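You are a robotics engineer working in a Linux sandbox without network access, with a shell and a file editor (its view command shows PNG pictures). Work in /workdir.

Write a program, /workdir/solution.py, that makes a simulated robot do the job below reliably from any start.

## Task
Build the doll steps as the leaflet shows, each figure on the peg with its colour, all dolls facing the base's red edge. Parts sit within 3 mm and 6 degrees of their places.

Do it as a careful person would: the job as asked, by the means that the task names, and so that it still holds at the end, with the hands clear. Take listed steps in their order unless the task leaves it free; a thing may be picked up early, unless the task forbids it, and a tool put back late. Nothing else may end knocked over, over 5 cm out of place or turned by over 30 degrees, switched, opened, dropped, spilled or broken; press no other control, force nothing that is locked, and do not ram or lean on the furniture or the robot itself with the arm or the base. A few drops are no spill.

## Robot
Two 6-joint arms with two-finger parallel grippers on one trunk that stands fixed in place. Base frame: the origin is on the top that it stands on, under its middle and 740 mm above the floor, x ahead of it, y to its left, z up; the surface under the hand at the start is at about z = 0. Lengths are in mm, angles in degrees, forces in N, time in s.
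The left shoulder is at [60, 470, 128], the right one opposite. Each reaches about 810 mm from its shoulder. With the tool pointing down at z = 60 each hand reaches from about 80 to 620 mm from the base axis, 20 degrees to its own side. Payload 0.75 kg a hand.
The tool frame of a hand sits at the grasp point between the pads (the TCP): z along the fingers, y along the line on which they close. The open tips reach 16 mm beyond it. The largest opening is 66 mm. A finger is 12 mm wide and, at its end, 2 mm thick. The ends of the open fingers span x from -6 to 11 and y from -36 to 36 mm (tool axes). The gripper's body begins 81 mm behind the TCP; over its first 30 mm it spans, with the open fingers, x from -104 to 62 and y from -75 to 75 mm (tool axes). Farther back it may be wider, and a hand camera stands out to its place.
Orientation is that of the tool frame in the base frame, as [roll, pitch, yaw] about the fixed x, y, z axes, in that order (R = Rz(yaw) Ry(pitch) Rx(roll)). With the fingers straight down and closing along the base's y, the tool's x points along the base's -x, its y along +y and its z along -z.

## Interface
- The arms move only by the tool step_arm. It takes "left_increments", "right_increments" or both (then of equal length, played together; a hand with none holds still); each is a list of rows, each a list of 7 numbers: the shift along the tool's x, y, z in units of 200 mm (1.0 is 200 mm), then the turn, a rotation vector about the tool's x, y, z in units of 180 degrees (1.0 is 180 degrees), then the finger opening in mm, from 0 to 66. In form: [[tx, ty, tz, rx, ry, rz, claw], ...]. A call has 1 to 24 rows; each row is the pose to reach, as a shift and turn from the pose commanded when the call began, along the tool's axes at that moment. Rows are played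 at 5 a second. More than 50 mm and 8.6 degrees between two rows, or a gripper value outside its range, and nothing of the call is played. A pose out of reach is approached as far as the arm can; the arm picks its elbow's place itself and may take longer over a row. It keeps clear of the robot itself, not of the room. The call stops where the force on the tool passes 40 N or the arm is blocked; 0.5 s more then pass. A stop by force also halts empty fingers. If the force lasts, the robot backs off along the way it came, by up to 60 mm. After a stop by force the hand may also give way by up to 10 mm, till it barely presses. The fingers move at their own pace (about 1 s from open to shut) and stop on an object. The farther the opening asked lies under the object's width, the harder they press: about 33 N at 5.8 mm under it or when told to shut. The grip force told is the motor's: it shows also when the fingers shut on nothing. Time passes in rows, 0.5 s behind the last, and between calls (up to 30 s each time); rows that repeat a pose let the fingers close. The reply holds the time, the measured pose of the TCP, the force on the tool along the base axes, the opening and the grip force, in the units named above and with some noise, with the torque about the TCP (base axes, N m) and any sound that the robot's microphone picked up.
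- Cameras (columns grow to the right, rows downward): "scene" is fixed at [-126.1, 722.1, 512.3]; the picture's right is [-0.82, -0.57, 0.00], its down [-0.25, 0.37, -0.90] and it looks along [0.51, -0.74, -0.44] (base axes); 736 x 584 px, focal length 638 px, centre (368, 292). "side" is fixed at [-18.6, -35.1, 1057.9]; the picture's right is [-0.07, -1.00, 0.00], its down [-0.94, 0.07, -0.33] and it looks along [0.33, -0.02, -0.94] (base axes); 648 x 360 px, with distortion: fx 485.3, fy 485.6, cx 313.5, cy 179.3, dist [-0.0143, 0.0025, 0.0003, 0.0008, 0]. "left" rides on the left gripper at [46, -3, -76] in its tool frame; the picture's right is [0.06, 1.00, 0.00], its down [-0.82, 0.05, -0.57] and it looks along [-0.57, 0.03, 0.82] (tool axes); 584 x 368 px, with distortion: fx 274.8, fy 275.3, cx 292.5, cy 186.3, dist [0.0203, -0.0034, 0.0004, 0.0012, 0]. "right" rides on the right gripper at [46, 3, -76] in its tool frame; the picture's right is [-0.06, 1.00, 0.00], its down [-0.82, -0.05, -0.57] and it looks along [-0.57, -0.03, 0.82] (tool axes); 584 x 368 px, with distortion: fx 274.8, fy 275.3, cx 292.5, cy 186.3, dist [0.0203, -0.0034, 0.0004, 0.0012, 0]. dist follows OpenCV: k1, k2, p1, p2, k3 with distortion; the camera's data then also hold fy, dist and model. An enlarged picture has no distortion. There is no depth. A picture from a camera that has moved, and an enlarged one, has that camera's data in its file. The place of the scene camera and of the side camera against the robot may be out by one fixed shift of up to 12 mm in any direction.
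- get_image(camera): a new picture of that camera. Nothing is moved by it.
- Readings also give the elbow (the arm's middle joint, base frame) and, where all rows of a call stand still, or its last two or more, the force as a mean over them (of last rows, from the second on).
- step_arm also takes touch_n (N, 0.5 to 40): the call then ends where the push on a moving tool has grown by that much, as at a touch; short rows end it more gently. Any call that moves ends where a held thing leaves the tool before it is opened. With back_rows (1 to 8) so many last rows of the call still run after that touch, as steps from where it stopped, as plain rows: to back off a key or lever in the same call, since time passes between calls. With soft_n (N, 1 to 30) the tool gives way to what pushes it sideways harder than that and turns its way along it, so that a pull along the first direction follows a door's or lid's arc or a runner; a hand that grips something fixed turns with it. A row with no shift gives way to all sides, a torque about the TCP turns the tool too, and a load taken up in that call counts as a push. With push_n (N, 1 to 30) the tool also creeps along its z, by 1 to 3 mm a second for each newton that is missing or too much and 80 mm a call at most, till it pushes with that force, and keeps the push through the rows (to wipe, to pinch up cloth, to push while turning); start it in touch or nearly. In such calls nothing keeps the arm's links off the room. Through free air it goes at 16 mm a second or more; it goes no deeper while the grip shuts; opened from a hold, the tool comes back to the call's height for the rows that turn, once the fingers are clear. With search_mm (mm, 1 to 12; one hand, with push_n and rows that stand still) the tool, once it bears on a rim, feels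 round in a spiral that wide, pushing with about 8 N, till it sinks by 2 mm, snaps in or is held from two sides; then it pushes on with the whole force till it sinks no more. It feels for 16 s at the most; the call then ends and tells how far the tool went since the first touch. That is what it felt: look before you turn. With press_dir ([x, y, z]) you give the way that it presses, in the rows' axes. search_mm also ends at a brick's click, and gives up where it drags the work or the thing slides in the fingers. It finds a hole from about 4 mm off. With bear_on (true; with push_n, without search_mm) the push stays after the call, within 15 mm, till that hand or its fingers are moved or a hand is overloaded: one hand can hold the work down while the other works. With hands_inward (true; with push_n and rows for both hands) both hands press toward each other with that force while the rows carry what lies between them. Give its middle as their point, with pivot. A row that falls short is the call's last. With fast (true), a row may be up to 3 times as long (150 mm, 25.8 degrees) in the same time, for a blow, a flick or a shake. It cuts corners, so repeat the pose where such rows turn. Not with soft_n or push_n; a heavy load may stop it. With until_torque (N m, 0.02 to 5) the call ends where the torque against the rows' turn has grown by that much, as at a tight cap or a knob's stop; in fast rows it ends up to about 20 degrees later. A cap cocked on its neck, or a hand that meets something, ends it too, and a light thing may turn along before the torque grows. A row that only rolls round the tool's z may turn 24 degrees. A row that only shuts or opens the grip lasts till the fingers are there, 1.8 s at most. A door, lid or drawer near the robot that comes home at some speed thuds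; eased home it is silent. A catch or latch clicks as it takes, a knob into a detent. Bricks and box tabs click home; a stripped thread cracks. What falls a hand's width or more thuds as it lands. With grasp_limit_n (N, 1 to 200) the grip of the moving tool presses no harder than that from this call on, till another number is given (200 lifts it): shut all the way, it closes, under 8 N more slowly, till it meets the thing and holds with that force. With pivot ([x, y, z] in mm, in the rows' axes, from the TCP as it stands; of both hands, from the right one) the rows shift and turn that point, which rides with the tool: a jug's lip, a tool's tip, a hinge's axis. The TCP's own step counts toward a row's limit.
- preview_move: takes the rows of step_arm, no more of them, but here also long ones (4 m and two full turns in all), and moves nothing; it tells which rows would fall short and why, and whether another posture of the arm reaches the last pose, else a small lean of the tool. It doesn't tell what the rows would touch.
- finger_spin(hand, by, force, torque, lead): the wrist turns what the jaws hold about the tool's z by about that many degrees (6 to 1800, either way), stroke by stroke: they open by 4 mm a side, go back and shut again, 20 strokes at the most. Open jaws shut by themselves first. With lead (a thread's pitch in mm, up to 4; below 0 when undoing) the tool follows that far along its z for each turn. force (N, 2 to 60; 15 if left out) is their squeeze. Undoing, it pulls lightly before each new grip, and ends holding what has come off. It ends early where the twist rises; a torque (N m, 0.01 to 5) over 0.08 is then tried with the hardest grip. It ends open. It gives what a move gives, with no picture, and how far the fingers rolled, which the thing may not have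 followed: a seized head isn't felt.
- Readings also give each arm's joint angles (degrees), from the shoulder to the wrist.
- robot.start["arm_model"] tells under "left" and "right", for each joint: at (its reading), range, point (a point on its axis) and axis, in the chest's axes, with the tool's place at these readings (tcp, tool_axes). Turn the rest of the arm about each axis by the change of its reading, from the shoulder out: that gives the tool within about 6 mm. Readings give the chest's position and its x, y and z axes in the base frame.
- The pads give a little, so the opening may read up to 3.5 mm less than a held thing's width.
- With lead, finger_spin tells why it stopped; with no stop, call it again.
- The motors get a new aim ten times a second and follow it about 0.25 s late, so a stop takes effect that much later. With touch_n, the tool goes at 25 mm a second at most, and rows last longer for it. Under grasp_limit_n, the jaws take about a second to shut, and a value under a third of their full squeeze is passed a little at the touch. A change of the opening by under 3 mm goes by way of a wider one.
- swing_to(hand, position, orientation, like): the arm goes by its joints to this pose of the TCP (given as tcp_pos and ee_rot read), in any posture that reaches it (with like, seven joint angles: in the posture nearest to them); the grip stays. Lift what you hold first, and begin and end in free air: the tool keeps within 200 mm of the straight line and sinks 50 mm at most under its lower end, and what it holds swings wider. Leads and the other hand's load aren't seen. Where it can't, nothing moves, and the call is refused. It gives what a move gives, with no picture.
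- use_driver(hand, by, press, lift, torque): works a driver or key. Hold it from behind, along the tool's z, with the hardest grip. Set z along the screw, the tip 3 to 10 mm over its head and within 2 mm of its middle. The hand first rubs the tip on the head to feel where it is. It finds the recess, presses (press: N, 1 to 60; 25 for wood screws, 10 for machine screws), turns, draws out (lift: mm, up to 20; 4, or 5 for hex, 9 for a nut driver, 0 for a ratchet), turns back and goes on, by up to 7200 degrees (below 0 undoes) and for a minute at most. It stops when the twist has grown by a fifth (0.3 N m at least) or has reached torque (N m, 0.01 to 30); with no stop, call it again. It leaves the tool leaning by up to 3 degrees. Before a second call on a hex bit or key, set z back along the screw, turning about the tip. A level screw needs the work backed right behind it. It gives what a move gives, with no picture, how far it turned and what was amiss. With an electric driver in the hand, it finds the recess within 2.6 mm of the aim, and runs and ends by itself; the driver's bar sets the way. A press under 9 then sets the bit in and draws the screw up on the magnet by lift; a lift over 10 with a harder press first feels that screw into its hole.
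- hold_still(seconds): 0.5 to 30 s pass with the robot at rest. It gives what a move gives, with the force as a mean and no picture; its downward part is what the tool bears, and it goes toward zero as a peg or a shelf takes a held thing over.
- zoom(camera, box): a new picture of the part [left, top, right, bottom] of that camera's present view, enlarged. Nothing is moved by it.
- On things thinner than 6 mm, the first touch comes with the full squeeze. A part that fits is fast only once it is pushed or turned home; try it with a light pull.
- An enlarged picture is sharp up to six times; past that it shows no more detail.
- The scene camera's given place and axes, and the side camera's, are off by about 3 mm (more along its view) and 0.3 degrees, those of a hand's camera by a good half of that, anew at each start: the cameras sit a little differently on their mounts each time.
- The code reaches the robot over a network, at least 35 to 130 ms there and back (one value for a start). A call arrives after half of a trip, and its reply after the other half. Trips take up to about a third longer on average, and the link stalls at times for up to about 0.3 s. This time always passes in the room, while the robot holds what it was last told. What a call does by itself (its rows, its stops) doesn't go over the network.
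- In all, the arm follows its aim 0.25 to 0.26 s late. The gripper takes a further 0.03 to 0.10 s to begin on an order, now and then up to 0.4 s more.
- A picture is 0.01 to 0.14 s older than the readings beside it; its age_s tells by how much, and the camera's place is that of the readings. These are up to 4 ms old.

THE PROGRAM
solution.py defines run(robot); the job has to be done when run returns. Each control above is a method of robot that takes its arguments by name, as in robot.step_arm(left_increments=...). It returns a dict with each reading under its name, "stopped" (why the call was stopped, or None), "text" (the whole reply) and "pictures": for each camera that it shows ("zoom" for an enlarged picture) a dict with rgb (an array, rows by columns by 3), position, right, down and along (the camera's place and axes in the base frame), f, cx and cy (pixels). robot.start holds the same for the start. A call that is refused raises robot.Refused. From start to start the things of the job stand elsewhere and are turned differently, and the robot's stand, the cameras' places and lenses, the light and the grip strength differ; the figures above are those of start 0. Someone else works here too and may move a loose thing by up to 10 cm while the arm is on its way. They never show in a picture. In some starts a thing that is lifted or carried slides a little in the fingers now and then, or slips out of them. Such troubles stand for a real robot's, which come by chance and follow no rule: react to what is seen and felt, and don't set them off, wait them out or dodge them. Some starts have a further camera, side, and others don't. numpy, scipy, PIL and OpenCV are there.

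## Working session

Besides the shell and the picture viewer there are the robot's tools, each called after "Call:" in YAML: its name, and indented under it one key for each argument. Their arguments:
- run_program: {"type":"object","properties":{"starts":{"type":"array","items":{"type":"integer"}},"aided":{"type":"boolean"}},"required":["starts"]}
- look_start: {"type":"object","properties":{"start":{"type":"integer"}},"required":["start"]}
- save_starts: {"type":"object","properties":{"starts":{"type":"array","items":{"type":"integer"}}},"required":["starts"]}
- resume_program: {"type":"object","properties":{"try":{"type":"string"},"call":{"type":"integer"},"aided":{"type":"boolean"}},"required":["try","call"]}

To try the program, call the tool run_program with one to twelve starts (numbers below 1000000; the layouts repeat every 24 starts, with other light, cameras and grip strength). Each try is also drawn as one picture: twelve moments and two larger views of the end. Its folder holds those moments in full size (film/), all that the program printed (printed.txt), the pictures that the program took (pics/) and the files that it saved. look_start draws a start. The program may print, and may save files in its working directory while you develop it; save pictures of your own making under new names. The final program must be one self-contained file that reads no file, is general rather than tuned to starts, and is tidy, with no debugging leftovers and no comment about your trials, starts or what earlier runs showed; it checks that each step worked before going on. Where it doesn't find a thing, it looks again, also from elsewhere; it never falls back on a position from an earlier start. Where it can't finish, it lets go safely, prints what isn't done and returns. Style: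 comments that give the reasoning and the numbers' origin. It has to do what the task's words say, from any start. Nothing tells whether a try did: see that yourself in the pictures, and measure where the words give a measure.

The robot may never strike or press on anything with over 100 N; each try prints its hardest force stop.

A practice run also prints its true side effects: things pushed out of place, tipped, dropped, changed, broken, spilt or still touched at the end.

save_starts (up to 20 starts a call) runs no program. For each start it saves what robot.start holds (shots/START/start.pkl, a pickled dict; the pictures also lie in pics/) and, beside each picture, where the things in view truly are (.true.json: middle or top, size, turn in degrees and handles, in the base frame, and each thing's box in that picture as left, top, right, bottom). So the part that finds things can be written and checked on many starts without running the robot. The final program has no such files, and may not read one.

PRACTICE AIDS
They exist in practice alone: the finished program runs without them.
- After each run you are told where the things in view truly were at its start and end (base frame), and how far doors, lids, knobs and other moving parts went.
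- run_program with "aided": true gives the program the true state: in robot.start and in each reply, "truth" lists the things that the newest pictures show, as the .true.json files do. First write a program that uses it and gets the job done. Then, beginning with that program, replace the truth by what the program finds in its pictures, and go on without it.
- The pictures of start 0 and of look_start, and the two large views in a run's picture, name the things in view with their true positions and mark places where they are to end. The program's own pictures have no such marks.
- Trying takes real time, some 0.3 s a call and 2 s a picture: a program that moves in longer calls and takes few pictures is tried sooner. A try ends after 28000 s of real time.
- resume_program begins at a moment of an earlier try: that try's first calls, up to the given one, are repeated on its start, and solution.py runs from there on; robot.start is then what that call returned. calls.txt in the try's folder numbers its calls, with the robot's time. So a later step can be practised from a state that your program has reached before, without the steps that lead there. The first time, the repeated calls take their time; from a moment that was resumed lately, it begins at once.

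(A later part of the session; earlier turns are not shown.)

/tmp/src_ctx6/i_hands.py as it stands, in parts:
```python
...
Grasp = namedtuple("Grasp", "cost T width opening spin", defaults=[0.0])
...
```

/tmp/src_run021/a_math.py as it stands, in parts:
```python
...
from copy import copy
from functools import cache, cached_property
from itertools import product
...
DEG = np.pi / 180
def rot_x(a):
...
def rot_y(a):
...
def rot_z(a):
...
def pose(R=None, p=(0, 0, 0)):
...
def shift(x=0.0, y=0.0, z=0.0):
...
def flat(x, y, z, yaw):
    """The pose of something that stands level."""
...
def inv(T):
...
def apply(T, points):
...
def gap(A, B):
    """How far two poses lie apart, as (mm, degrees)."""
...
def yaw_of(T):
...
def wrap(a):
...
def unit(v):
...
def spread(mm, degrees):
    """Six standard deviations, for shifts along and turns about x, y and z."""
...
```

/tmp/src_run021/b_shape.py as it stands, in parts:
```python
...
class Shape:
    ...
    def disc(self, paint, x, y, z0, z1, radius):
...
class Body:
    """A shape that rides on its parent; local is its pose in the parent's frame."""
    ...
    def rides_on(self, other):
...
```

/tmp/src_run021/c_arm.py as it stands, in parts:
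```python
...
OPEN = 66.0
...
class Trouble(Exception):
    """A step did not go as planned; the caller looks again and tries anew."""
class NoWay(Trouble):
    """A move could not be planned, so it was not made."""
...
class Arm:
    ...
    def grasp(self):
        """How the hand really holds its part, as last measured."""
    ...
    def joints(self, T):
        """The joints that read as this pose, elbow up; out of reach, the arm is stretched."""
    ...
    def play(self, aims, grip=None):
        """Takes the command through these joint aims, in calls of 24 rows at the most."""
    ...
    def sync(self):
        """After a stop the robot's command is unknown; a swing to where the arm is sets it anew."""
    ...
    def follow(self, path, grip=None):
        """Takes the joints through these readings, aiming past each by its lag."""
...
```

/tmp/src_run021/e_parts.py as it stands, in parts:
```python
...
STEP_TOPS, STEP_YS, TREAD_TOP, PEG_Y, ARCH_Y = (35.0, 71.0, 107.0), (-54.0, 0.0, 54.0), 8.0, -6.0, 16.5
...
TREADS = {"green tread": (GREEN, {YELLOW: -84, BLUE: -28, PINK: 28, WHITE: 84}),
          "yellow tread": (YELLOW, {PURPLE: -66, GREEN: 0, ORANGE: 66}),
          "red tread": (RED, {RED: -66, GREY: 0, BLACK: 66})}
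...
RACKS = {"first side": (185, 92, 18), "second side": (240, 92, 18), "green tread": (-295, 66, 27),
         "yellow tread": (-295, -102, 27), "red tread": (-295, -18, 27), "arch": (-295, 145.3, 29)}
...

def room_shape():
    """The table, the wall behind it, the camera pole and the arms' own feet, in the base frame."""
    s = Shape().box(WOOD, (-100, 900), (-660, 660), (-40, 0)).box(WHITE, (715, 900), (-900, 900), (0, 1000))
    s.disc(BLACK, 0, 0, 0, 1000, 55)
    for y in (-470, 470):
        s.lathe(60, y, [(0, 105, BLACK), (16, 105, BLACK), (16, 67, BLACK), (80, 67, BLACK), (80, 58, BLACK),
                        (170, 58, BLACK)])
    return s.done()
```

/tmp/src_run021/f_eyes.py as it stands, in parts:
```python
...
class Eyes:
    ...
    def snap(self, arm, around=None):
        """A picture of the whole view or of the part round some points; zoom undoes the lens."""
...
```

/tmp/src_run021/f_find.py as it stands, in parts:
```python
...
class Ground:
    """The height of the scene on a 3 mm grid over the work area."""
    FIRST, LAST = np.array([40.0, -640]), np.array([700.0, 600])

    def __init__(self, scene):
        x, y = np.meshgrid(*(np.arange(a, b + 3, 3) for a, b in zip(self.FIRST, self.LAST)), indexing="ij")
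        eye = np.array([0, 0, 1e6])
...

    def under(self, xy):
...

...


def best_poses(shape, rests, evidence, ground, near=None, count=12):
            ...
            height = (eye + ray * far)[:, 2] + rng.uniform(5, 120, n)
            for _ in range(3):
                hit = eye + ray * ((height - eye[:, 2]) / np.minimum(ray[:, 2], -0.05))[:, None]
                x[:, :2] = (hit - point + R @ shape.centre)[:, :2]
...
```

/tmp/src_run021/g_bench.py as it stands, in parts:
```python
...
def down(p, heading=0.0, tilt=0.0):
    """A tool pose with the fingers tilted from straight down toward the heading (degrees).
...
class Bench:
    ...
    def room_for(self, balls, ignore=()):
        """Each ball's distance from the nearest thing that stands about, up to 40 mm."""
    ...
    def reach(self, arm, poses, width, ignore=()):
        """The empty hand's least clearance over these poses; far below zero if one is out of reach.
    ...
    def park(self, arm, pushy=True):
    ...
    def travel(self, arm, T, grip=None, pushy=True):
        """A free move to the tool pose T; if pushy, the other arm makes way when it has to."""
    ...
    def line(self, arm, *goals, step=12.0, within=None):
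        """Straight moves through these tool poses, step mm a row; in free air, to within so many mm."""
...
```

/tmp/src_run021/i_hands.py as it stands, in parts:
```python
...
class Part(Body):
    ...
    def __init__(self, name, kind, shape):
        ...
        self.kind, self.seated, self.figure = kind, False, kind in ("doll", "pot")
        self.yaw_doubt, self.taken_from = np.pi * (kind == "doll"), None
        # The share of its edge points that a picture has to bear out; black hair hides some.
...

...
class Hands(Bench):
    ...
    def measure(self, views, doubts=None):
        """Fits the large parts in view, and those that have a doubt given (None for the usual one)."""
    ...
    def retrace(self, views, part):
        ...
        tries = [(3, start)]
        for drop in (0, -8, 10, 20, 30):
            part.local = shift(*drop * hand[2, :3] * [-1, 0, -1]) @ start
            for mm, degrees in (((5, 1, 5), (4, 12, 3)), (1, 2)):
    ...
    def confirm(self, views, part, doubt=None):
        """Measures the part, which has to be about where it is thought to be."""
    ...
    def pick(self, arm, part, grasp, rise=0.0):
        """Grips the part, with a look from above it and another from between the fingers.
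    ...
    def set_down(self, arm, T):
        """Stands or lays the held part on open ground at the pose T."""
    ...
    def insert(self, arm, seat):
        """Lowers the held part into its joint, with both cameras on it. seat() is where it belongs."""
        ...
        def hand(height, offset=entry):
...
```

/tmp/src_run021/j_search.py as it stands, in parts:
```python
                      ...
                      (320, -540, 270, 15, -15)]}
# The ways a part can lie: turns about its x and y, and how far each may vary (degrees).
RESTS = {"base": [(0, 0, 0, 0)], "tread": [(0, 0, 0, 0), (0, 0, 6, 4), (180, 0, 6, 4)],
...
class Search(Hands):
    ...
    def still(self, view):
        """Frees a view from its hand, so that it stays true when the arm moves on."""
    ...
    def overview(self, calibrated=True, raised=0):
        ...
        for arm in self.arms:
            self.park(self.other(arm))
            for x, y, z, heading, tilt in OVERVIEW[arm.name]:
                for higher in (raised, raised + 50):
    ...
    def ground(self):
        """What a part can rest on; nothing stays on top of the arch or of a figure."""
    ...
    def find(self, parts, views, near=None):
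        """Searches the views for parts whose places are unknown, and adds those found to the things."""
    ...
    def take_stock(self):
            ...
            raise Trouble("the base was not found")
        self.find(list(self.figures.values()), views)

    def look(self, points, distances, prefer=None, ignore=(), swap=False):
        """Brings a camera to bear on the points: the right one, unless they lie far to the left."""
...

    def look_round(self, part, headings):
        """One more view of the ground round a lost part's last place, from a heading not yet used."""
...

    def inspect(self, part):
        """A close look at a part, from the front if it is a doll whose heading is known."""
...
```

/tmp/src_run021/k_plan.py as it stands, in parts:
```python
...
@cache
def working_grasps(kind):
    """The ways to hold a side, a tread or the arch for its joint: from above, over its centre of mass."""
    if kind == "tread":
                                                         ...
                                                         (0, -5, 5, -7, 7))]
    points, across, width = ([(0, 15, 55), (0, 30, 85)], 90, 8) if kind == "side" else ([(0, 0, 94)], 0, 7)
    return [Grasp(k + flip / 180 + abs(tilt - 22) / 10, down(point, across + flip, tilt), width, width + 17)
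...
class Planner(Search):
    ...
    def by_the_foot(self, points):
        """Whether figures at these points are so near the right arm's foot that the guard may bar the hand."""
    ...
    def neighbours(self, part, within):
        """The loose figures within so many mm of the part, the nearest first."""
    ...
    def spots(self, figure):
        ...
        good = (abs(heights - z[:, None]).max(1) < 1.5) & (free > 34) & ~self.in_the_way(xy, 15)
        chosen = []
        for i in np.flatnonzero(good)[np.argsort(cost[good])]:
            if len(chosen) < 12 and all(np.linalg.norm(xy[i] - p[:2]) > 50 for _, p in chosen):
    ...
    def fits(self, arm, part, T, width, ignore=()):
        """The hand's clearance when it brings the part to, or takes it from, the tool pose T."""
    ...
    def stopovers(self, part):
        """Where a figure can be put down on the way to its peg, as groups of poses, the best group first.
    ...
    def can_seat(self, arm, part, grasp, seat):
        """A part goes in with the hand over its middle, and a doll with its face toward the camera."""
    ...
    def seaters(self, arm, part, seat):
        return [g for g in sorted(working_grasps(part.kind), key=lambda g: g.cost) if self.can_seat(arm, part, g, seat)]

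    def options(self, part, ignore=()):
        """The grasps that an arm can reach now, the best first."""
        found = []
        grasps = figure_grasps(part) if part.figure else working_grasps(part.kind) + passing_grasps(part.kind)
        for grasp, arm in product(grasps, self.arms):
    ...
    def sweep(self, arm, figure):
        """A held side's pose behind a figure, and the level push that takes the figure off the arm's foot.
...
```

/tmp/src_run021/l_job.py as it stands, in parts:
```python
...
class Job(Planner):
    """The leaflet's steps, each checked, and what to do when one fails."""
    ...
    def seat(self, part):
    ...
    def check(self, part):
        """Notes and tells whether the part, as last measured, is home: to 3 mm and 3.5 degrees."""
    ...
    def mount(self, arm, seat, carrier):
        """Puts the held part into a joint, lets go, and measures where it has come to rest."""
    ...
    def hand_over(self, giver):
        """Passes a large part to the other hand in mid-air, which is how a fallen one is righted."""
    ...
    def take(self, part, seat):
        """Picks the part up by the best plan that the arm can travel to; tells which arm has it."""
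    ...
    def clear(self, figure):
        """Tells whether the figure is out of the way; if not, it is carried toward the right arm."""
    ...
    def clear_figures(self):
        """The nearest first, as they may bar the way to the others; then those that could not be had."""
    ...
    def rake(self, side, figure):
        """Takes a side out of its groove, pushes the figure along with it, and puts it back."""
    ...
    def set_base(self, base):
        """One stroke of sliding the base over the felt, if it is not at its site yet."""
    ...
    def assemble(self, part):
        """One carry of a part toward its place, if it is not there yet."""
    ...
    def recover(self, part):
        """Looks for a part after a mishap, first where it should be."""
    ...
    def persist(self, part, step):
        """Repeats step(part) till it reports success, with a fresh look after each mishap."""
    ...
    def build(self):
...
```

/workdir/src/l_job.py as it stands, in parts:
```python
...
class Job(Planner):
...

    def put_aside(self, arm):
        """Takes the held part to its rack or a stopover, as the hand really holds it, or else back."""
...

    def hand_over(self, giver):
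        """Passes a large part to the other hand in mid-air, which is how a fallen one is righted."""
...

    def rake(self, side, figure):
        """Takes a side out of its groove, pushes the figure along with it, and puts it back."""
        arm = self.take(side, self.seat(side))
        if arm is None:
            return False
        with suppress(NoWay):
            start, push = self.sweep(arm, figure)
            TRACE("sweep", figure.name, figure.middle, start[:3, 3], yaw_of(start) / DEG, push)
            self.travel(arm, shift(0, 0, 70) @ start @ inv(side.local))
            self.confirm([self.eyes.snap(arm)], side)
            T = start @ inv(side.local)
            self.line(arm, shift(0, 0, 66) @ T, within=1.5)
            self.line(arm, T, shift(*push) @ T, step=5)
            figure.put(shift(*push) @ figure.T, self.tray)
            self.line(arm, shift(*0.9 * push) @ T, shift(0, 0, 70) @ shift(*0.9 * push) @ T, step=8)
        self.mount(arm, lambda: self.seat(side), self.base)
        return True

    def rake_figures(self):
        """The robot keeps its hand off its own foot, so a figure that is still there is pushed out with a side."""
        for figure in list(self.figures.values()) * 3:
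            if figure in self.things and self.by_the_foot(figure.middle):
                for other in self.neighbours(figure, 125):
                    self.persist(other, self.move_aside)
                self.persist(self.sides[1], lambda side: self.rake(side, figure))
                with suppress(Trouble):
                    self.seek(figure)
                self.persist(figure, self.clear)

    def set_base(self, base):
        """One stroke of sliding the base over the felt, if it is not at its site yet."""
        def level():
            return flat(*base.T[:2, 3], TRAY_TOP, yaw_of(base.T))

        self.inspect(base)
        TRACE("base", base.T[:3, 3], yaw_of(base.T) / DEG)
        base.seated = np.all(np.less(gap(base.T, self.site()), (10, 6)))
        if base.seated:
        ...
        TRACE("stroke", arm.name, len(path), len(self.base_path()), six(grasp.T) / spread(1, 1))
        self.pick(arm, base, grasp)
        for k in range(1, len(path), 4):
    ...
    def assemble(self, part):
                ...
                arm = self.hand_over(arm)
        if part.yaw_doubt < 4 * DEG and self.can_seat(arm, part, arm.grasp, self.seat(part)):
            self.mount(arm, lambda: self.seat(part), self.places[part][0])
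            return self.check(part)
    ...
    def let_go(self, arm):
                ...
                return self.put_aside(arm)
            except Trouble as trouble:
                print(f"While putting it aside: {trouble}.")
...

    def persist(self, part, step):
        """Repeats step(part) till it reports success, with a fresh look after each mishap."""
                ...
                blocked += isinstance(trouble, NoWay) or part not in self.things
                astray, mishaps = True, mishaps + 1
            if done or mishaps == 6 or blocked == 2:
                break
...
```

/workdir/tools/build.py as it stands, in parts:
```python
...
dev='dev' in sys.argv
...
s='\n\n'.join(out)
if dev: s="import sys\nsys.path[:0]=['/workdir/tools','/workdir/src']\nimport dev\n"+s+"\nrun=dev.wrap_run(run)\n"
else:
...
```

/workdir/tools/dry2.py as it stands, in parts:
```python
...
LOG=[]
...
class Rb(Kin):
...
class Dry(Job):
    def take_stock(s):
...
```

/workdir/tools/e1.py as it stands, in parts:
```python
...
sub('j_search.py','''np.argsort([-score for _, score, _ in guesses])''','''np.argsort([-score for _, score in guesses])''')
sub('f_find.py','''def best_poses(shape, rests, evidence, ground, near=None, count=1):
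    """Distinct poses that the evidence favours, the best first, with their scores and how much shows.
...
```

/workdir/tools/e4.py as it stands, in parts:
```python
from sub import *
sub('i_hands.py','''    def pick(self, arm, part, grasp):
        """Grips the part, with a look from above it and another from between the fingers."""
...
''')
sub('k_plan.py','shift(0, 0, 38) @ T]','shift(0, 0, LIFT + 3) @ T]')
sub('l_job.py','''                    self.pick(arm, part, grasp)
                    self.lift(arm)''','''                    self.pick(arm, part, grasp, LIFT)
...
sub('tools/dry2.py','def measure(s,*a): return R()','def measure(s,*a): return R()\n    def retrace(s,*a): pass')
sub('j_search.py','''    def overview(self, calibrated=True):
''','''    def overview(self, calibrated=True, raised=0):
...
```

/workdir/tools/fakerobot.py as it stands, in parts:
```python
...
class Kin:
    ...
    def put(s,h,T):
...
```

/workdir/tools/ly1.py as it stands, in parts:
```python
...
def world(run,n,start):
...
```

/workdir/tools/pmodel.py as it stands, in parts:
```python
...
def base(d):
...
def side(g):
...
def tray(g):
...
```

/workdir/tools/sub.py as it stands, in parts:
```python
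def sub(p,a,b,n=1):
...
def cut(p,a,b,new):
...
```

```bash
cd /workdir/tools; cat > /tmp/ed1.py <<'E'
import sys;sys.path.insert(0,'/workdir/tools')
from sub import *
cut('e_parts.py','def room_shape():',None,'''def room_shape():
    """In the base frame: the tables, the wall behind them, the camera pole and the arms' own feet, whose
    housings count as the squares round them. Far to the right lies someone else's work, with its leaflet."""
    s = Shape().box(WOOD, (-100, 900), (-1300, 660), (-40, 0)).box(WHITE, (715, 900), (-1300, 900), (0, 1000))
    s.box(WOOD, (-100, 380), (-1300, -915), (0, 40)).box(WHITE, (380, 715), (-1300, -930), (0, 280))
    s.disc(BLACK, 0, 0, 0, 1000, 55)
    for y in (-470, 470):
        s.disc(BLACK, 60, y, 0, 16, 105).box(BLACK, (-4, 124), (y - 64, y + 64), (16, 80))
        s.disc(BLACK, 60, y, 80, 170, 58)
    return s.done()
''')
sub('f_find.py','FIRST, LAST = np.array([40.0, -640]), np.array([700.0, 600])','FIRST, LAST = np.array([10.0, -895]), np.array([700.0, 620])')
# search
sub('j_search.py','''# The ways a part can lie''','''# Places beyond that, to which a figure may roll.
OUTSKIRTS = np.array([(130, -760), (330, -760), (540, -720), (60, -220), (60, 220), (620, -420)])
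# The ways a part can lie''')
sub('j_search.py','''        self.find(list(self.figures.values()), views)''','''        self.find(list(self.figures.values()), views, (self.tray.T[:3, 3], 680))''')
cut('j_search.py','    def look_round(self','    def inspect(','''    def look_round(self, part, place, count):
        """Searches the ground round a place for a lost part, from so many sides at the most; gives the views."""
        place, views, headings = np.r_[place, self.ground().under(place) + 20], [], []
        # A part is moved by 100 mm at the most; one that falls mostly stays as near.
        wide = 100 + part.shape.radius
        ring = place + [(r * np.cos(a), r * np.sin(a), 0) for r in (20, 0.6 * wide) for a in np.arange(6) * 60 * DEG]
        fog = Body("fog", Shape().disc(WOOD, *place[:2], 0, place[2] + part.shape.hi[2], wide).done(), np.eye(4))
        for k in range(count):
            self.fog = [fog]
            try:
                arm, heading = self.look(ring, (230, 290, 350, 420), swap=k == 2,
                                         prefer=lambda h: sum(4 * np.exp(-abs(wrap(h - old))) for old in headings))
            except NoWay:
                continue
            finally:
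                self.fog = []
            headings.append(heading)
            view = self.eyes.snap(arm)
            self.measure([view])
            views.append(self.still(view))
            if len(views) > 1:
                self.find([part], views, (place, wide + 60))
                if part in self.things:
                    break
        return views

    def seek(self, part):
        """Finds a part anew: round its last place, failing that on the whole table, and then beyond."""
        before, riders = part.middle, [b for b in self.things if b.rides_on(part)]
        self.things = [b for b in self.things if b not in riders]
        try:
            views = self.look_round(part, before[:2], 4 if riders else 0)
            if part not in self.things:
                self.find([part], views + self.overview())
            for place in sorted(OUTSKIRTS, key=lambda p: np.linalg.norm(p - before[:2])):
                if part.figure and part not in self.things:
                    self.look_round(part, place, 2)
        finally:
            self.things += [b for b in riders if b is not part]
        if part not in self.things:
            raise Trouble(f"the {part.name} is not to be seen")
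        # If it has not moved after all, its edges merely show badly in this light.
        if np.linalg.norm(part.middle - before) < 8 and part.upright:
            part.share = 0.35

''')
# grasps
cut('k_plan.py','@cache\ndef working_grasps','    points, across, width =','''@cache
def working_grasps(part):
    """The ways to hold a side, a tread or the arch for its joint: from above, over its centre of mass."""
    if part.kind == "tread":
        # Rolled a little, the palm keeps off the arch in the next rack. Off its rack, the grip is shallower.
        across = [Grasp(abs(x) / 25 + heading / 180 + abs(tilt - 20) / 10 + abs(roll) / 10 + (z - 11) / 3,
                        down((x, 0, z + 0.4 * abs(roll)), heading, tilt) @ pose(rot_x(roll * DEG)), 51, OPEN)
                  for x, z, heading, tilt, roll in product((0, -25, 25), (11, 18.7), (0, 180), (20, 28, 12, 38),
                                                           (0, -5, 5, -7, 7))]
        # If no finger fits beside it, the tips take a peg near its middle, 1 mm above the board.
        return across + [Grasp(8 + (heading % 180 == 0) * (1 + abs(x) / 10) + tilt / 10,
                               down((x, PEG_Y, TREAD_TOP + 1 + tilt / 12), heading, tilt) @ shift(-3, 0, -16), 7, 24)
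                         for x, heading, tilt in product(TREADS[part.name][1].values(), (90, -90, 0, 180), (0, 12))
                         if abs(x) < 40]
''')
sub('k_plan.py','if kind == "side" else ([(0, 0, 94)], 0, 7)','if part.kind == "side" else ([(0, 0, 94)], 0, 7)')
sub('k_plan.py','sorted(working_grasps(part.kind), key','sorted(working_grasps(part), key')
sub('k_plan.py','working_grasps(part.kind) + passing','working_grasps(part) + passing')
sub('i_hands.py','''        for drop in (0, -8, 10, 20, 30):
            part.local = shift(*drop * hand[2, :3] * [-1, 0, -1]) @ start''','''        for drop, turn in [*product((0, -8, 10, 20, 30), [0]), *product([0], (-20, 20, -40, 40))]:
            part.local = pose(rot_y(turn * DEG), drop * hand[2, :3] * [-1, 0, -1]) @ start''')
sub('i_hands.py','self.yaw_doubt, self.taken_from = np.pi * (kind == "doll"), None','self.yaw_doubt, self.taken_from, self.astray = np.pi * (kind == "doll"), None, False')
cut('l_job.py','    def rake(self','    def set_base(','''    def rake(self, side, figure):
        """Takes a side out of its groove, pushes the figure along with it, and puts it back."""
        arm = self.assemble(side) and self.take(side, self.seat(side))
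        if not arm:
            return False
        with suppress(NoWay):
            start, push = self.sweep(arm, figure)
            TRACE("sweep", figure.name, figure.middle, start[:3, 3], yaw_of(start) / DEG, push)
            self.travel(arm, shift(0, 0, 70) @ start @ inv(side.local))
            self.confirm([self.eyes.snap(arm)], side)
            hold, T = side.local, start @ inv(side.local)
            self.line(arm, shift(0, 0, 66) @ T, within=1.5)
            # Had it caught on the foot's housing by now, the side would have turned in the fingers.
            self.line(arm, shift(0, 0, 45) @ T, step=5)
            self.confirm([self.eyes.snap(arm)], side)
            TRACE("turned", gap(hold, side.local))
            if gap(hold, side.local)[1] < 4:
                self.line(arm, T, shift(*push) @ T, step=5)
                figure.put(shift(*push) @ figure.T, self.tray)
                T = shift(*0.9 * push) @ T
                self.line(arm, T, step=8)
            self.line(arm, shift(0, 0, 70) @ T, step=8)
        self.mount(arm, lambda: self.seat(side), self.base)
        return self.check(side)

    def rake_figures(self):
        """The robot keeps its hand off its own foot, so a figure that is still there is pushed out with a side."""
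        for figure in list(self.figures.values()) * 3:
            if figure in self.things and self.by_the_foot(figure.middle):
                for other in self.neighbours(figure, 125):
                    self.persist(other, self.move_aside)
                self.persist(self.sides[1], partial(self.rake, figure=figure), patience=1)
                self.persist(self.sides[1], self.assemble)
                figure.astray = True
                self.persist(figure, self.clear)

''')
sub('a_math.py','from functools import cache, cached_property','from functools import cache, cached_property, partial')
sub('l_job.py','''        self.pick(arm, base, grasp)''','''        self.park(self.other(arm))
        self.pick(arm, base, grasp)''')
cut('l_job.py','        for _ in range(3):\n            if not part.figure and not self.can_seat','        if part.yaw_doubt < 4','''        for _ in range(0 if part.figure else 3):
            # An upright part that this hand can't seat is better taken anew from its rack than handed over.
            if not (self.can_seat(arm, part, arm.grasp, self.seat(part)) or part.upright and self.can_put(arm, self.rack(part))):
                arm = self.hand_over(arm)
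''')
cut('l_job.py','    def put_aside(self','    def hand_over','''    def rack(self, part):
        return self.tray.T @ shift(*RACKS[part.name])

    def can_put(self, arm, T):
        return self.fits(arm, arm.held, T @ arm.grasp.T, arm.grasp.opening) > 0.3

    def put_aside(self, arm):
        """Takes the held part to its rack or a stopover, as the hand really holds it, or else back."""
        part = arm.held
        for T in [*(sum(self.stopovers(part), []) if part.figure else [self.rack(part)]), part.taken_from]:
            if T is part.taken_from or self.can_put(arm, T):
                try:
                    TRACE("aside", part.name, T[:3, 3], yaw_of(T) / DEG, T[2, 2])
                    # The sides' and the arch's racks are as tight as their joints.
                    if T is not part.taken_from and part.kind in ("side", "arch"):
                        return self.mount(arm, partial(self.rack, part), self.tray)
                    return self.set_down(arm, T)
                except NoWay:
                    if arm.held is None:
                        raise
        raise NoWay(f"there is no place to put the {part.name} down")

''')
sub('l_job.py','self.mount(arm, lambda: self.seat(side), self.base)','self.mount(arm, partial(self.seat, side), self.base)')
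sub('l_job.py','self.mount(arm, lambda: self.seat(part), self.places[part][0])','self.mount(arm, partial(self.seat, part), self.places[part][0])')
cut('l_job.py','    def persist(self','            except Trouble as trouble:','''    def persist(self, part, step, patience=6):
        """Repeats step(part) till it reports success, with a fresh look after each of so many mishaps."""
        self.pending.add(part)
        mishaps, blocked, done = 0, 0, False
        for _ in range(14):
            try:
                if part.astray or part not in self.things:
                    self.recover(part)
                part.astray = False
                done = step(part)
''')
sub('l_job.py','''                astray, mishaps = True, mishaps + 1
            if done or mishaps == 6 or blocked == 2:''','''                part.astray, mishaps = True, mishaps + 1
            if done or mishaps == patience or blocked == 2:''')
E
python3 /tmp/ed1.py; cd ..; (python3 tools/dry2.py 20 17 > /tmp/a.txt 2>&1 &) ; python3 tools/dry2.py 7 14 2>&1 | cut -c1-700; sleep 20; cut -c1-700 /tmp/a.txt
```

```text
Trying again, as no hand reaches the pot.
Trying again, as no hand reaches the pot.
Trying again, as no hand reaches the pot.
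Trying again, as no hand reaches the pot.
7 46s rows 2943 missing [] !no hand reaches the pot !no hand reaches the pot whi0.2>(265,-220) pur0.8>(325,-325) Br15/15 fir0.0 ~22 sec0.0 !no hand reaches the pot !no hand reaches the pot red1.9>(446,-507 lying) sec0.0 SWEEP pot [ 203. -451.   30.] [ 183.35 -392.97   23.  ] 173 [ 79.33 -10.35   0.  ] ~11 ~22 greL0.5 ~22 yelL0.0 redL0.0 arcL0.0 bla0.0 pot0.0 red-0.5>(415,-520) red0.0 ~22 ora0.0 ~11 ~22 gre0.5 ~22 pur0.0 ~22 whi0.0 pin1.1 ~22 blu0.0 ~22 yel0.0 ~22
14 31s rows 2489 missing [] pur0.8 ~22>(370,-355) ~22 red0.8>(385,-520) Br15/15 fir0.0 ~22 sec0.0 ~22 greL0.5 ~11 ~22 yelL0.0 redL0.0 arcL0.0 bla0.2 pot0.8 red0.0 ~22 ora0.0 gre0.0 pur0.0 ~22 whi0.0 ~22 pin0.2 ~22 blu0.0 ~22 yel0.0>(235,-190) yel0.0 ~22
Trying again, as no hand reaches the red doll.
Trying again, as no hand reaches the red doll.
Trying again, as no hand reaches the red doll.
Trying again, as no hand reaches the red doll.
20 42s rows 2992 missing [] !no hand reaches the red doll !no hand reaches the red doll bla1.8>(385,-520) ora2.2>(280,-235) whi0.0>(130,-145) Bl40/40 fir0.0 ~22 sec0.0 ~22 !no hand reaches the red doll !no hand reaches the red doll pot0.0>(220,-175) pur0.2>(445,-370) sec0.0 SWEEP red doll [ 137.  -424.    50.5] [ 212.37 -447.88   23.  ] -89 [-0.74 49.99  0.  ] ~11 ~22 red3.7>(460,-475) greL0.5 ~22 yelL0.0 redL0.0 arcL0.0 bla0.0 pot0.0 red0.0 ~22 ora0.0 gre0.2 pur0.0 ~22 whi0.0 pin0.0 blu0.0 ~22 yel0.0>(340,-295) yel0.0 ~22
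Trying again, as no hand reaches the red doll.
Trying again, as no hand reaches the red doll.
Trying again, as no hand reaches the red doll.
Trying again, as no hand reaches the red doll.
17 37s rows 2970 missing [] !no hand reaches the red doll !no hand reaches the red doll pot0.0>(280,-220) whi0.8>(385,-520) yel2.2>(265,-310) Br16/16 fir0.0 sec0.0 !no hand reaches the red doll !no hand reaches the red doll sec0.0 SWEEP red doll [ 156.  -439.    51.5] [ 226.17 -460.48   23.  ] -87 [ -5.56 109.86   0.  ] ~22 greL0.5 ~22 yelL0.0 redL0.0 arcL0.0 bla0.0 pot0.0 red0.8 ~22 ora0.0 ~11 ~22 gre0.0 ~11 pur0.0 ~22 ~22 whi0.0 pin0.0 blu-0.5>(235,-190) blu0.0 ~22 yel0.0 ~22
```

```bash
cd /workdir; cat > tools/rk3.py <<'E'
from dry2 import *
n=int(sys.argv[1])
class D(Dry):
    def sweep(s,arm,figure):
        side,middle=arm.held,figure.middle
        out=(middle-arm.shoulder)*[1,1,0];level=Ground([s.room,s.tray]).under(middle[:2])
        print('level',level,'tray',s.tray.T[:3,3],yaw_of(s.tray.T)/DEG,[(f.name[:3],f.middle[:2].round()) for f in s.figures.values()])
        for turn,length in product((45,60,75),(140,110,80,50)):
            way=rot_z(turn*DEG)@unit(out)
            track=[(*(middle+t*way)[:2],16+(level>17)*level,15) for t in range(20,length+30,10)]
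            room=s.room_for(np.array(track),[s.room,figure,side]).min()
            behind=middle-way*(np.max((middle-apply(figure.T,figure.shape.points))@way)+10)
            o=[]
            for past,end in product((6,2),(-1,1)):
                start=flat(*behind[:2],TRAY_TOP+5,np.arctan2(way[1],way[0])+np.pi*(end*turn<0))@shift(0,end*past,0)@shift(0,-end*81,0)
                poses=[shift(0,0,70)@start,*(shift(*t*length*way)@start for t in np.linspace(0,1,8))]
                edges=np.vstack([apply(T,side.shape.points[::5]) for T in poses])
                o.append((past,end,round(s.reach(arm,[T@inv(side.local) for T in poses],arm.width,[side,figure])),round(s.room_for(np.c_[edges,np.zeros(len(edges))],[side,figure]).min())))
            print(turn,length,round(room),o)
        sys.exit()
j=D(Rb(n));j.n=n;j.build()
E
python3 tools/rk3.py 20 | grep -v Trying
```

```text
level 15.999998000101186 tray [335.48  -9.76   0.  ] -89.32482389237285 [('blu', array([ 374., -307.])), ('pur', array([ 445., -370.])), ('pin', array([ 385., -434.])), ('ora', array([ 280., -235.])), ('yel', array([ 149., -240.])), ('pot', array([ 220., -175.])), ('gre', array([ 289., -360.])), ('whi', array([ 130., -145.])), ('red', array([ 137., -424.])), ('bla', array([ 385., -520.]))]
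45 140 5 [(6, -1, 6, 0), (6, 1, -100, -1), (2, -1, 10, 0), (2, 1, -100, -1)]
45 110 13 [(6, -1, 6, 0), (6, 1, -100, 0), (2, -1, 10, 0), (2, 1, -100, 0)]
45 80 21 [(6, -1, 6, 0), (6, 1, -100, 0), (2, -1, 10, 4), (2, 1, -100, 4)]
45 50 28 [(6, -1, 6, 0), (6, 1, -100, 0), (2, -1, 10, 4), (2, 1, -100, 4)]
60 140 -9 [(6, -1, -100, -2), (6, 1, -100, -4), (2, -1, -100, -2), (2, 1, -100, -4)]
60 110 20 [(6, -1, 13, -3), (6, 1, -100, -4), (2, -1, 17, -2), (2, 1, -100, -3)]
60 80 40 [(6, -1, 13, -2), (6, 1, -100, -4), (2, -1, 17, -2), (2, 1, -100, -4)]
60 50 40 [(6, -1, 13, 5), (6, 1, -100, 5), (2, -1, 17, 5), (2, 1, -100, 5)]
75 140 16 [(6, -1, -100, -2), (6, 1, -100, -3), (2, -1, -100, -2), (2, 1, -100, -4)]
75 110 29 [(6, -1, -100, -2), (6, 1, -100, -3), (2, -1, -100, -3), (2, 1, -100, -4)]
75 80 40 [(6, -1, 20, -2), (6, 1, -100, -2), (2, -1, 24, -3), (2, 1, -100, -4)]
75 50 40 [(6, -1, 20, -2), (6, 1, -100, -3), (2, -1, 24, -3), (2, 1, -100, -4)]
```

```bash
cd /workdir; sed -i 's/self.neighbours(figure, 125)/self.neighbours(figure, 160)/' src/l_job.py; (python3 tools/dry2.py 17 > /tmp/a.txt 2>&1 &) ; python3 tools/dry2.py 20 2>&1 | grep -v Trying | cut -c1-500; sleep 5; grep -v Trying /tmp/a.txt | cut -c1-500
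cat > tools/pg1.py <<'E'
from ly1 import *
j=world('021_start62',76,62);t=j.treads[0]
j.base.seated=True
for a in j.arms: a.sync()
for a,g in j.options(t)[:8]: print(a.name,g.cost,six(g.T)/spread(1,1),j.can_seat(a,t,g,j.seat(t)))
for t in j.treads:
    print(t.name,[(a.name,round(g.cost,1)) for a in j.arms for g in j.seaters(a,t,j.seat(t)) if g.width==7])
LOG.clear();t=j.treads[0];print(j.persist(t,j.assemble),[a[:3] for a in LOG if a[0] in('take','aside','TROUBLE','meeting')])
E
python3 tools/pg1.py
```

```text
20 43s rows 3061 missing [] !no hand reaches the red doll !no hand reaches the red doll bla1.8>(385,-520) ora2.2>(280,-235) whi0.0>(130,-145) Bl40/40 fir0.0 ~22 sec0.0 ~22 !no hand reaches the red doll !no hand reaches the red doll pot0.0>(220,-175) pur0.2>(445,-370) gre0.2>(310,-370) sec0.0 SWEEP red doll [ 137.  -424.    50.5] [ 212.37 -447.88   23.  ] -89 [-0.74 49.99  0.  ] ~11 ~22 red3.7>(460,-475) greL0.5 ~22 yelL0.0 redL0.0 arcL0.0 bla0.0 pot0.0 red0.0 ~22 ora0.0 gre0.0 pur0.0 ~22 whi0.0 
17 40s rows 3157 missing [] !no hand reaches the red doll !no hand reaches the red doll pot0.0>(280,-220) whi0.8>(385,-520) yel2.2>(265,-310) Br16/16 fir0.0 sec0.0 !no hand reaches the red doll !no hand reaches the red doll ora0.0>(235,-145) yel0.0>(130,-100) sec0.0 SWEEP red doll [ 156.  -439.    51.5] [ 187.74 -366.59   23.  ] -42 [103.87 -93.86   0.  ] ~22 greL0.5 yelL0.0 redL0.0 arcL0.0 bla0.0 pot0.0 red0.8 ~22 ora0.0 ~11 ~22 gre0.0 ~11 pur0.0 ~22 ~22 whi0.0 pin0.0 blu-0.5>(235,-190) blu0.0 
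left 8.0 [ -28.     -3.     25.   -127.28  127.28    0.  ] True
left 8.0 [-28.    -9.    25.   127.28 127.28  -0.  ] True
left 8.0 [  28.     -3.     25.   -127.28  127.28    0.  ] False
left 8.0 [ 28.    -9.    25.   127.28 127.28  -0.  ] False
left 9.2 [ -28.     -6.39   26.27 -120.95  120.95   12.71] False
left 9.2 [-28.    -5.61  26.27 120.95 120.95 -12.71] True
left 9.2 [  28.     -6.39   26.27 -120.95  120.95   12.71] False
left 9.2 [ 28.    -5.61  26.27 120.95 120.95 -12.71] False
green tread [('left', 8.0), ('left', 8.0), ('left', 9.2), ('left', 11.8), ('left', 11.8), ('left', 13.0), ('left', 13.0), ('right', 8.0), ('right', 8.0), ('right', 9.2), ('right', 9.2), ('right', 11.8), ('right', 11.8), ('right', 11.8), ('right', 11.8), ('right', 13.0), ('right', 13.0), ('right', 13.0), ('right', 13.0)]
yellow tread [('left', 8.0), ('left', 8.0), ('left', 9.0), ('left', 9.0), ('left', 9.2), ('left', 10.2), ('right', 8.0), ('right', 9.0), ('right', 9.0), ('right', 9.2), ('right', 10.2), ('right', 10.2)]
red tread [('left', 8.0), ('left', 8.0), ('left', 9.0), ('left', 9.0), ('left', 9.2), ('left', 10.2)]
True [('take', 'green tread', 'left')]
```

```bash
cd /workdir/tools; python3 - <<'E'
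from sub import *
sub('k_plan.py','''        chosen = []
        for i in np.flatnonzero(good)''','''        # A figure by the arm's foot may have to be pushed out, which takes room.
        for other in self.neighbours(figure, np.inf):
            good &= ~self.by_the_foot(other.middle) | (np.linalg.norm(xy - other.middle[:2], axis=1) > 220)
        chosen = []
        for i in np.flatnonzero(good)''')
E
cat > exp_drop.py <<'E'

# ---- experiment: let each large part fall once on its way, to practise the recovery
dev.LIMIT[1]=40
def _experiment():
    insert,build,options=Job.insert,Job.build,Job.options
    def ins(s,arm,seat):
        part=arm.held
        if not hasattr(s,'xr'):
            s.xr=np.random.default_rng(int(abs(s.robot.start['left_tcp_pos'][0])*10+abs(s.robot.start['right_tcp_pos'][1])*1000));s.dropped=set();s.peg=s.xr.uniform()<0.5
        if part.figure or part in s.dropped or s.xr.uniform()>DROP[part.kind]: s.dropped.add(part);return insert(s,arm,seat)
        s.dropped.add(part);follow=arm.follow
        def f(path,grip=None):
            del arm.follow
            k=int(len(path)*s.xr.uniform(0.15,0.75))+1
            follow(path[:k]);print('DROP',part.name,k,len(path),part.middle.round());TRACE('DROP',part.name,part.middle)
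            arm.grip=arm.held_width+14
            try: follow(path[k:k+3])
            except Trouble: pass
            arm.play([arm.aim],0);arm.play([arm.aim])
            raise Trouble('it was dropped for practice')
        arm.follow=f
        return insert(s,arm,seat)
    def opt(s,part,ignore=()):
        o=options(s,part,ignore)
        if part.kind=='tread' and part in getattr(s,'dropped',()) and s.peg and part.upright:
            s.n_peg=getattr(s,'n_peg',{});s.n_peg[part]=s.n_peg.get(part,0)+1
            if s.n_peg[part]==1: return [x for x in o if x[1].width==7] or o
        return o
    def bld(s):
        for arm in s.arms: arm.sync()
        s.take_stock();s.clear_figures()
        if not s.persist(s.base,s.set_base): return
        for part in s.racked:
            ok=s.persist(part,s.assemble);print('RESULT',part.name,ok)
            if not ok: break
        s.places={p:s.places[p] for p in s.racked}
    Job.insert,Job.options,Job.build=ins,opt,bld
DROP={'side':0.5,'tread':0.7,'arch':1}
_experiment()
E
cd ..; python3 tools/dry2.py 20 2>&1 | grep -v Trying | cut -c1-500; python3 tools/build.py dev; cat tools/exp_drop.py >> solution.py; python3 -c "import ast;ast.parse(open('solution.py').read())"; grep -n "^run=\|^def run" solution.py
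```

```text
20 43s rows 3084 missing [] !no hand reaches the red doll !no hand reaches the red doll bla1.8>(385,-520) ora2.2>(280,-235) whi0.0>(130,-145) Bl40/40 fir0.0 ~22 sec0.0 ~22 !no hand reaches the red doll !no hand reaches the red doll pot0.0>(220,-175) pur0.2>(445,-370) gre0.2>(460,-475) sec0.0 SWEEP red doll [ 137.  -424.    50.5] [ 212.37 -447.88   23.  ] -89 [ -1.64 109.99   0.  ] ~11 ~22 greL0.5 yelL0.0 redL0.0 arcL0.0 bla0.0 pot0.0 red0.5 ~22>(385,-520) red0.0 ~22 ora0.0 ~11 gre0.0 pur0.0 ~22 
2540 lines; long: 8
2525:def run(robot):
2540:run=dev.wrap_run(run)
```

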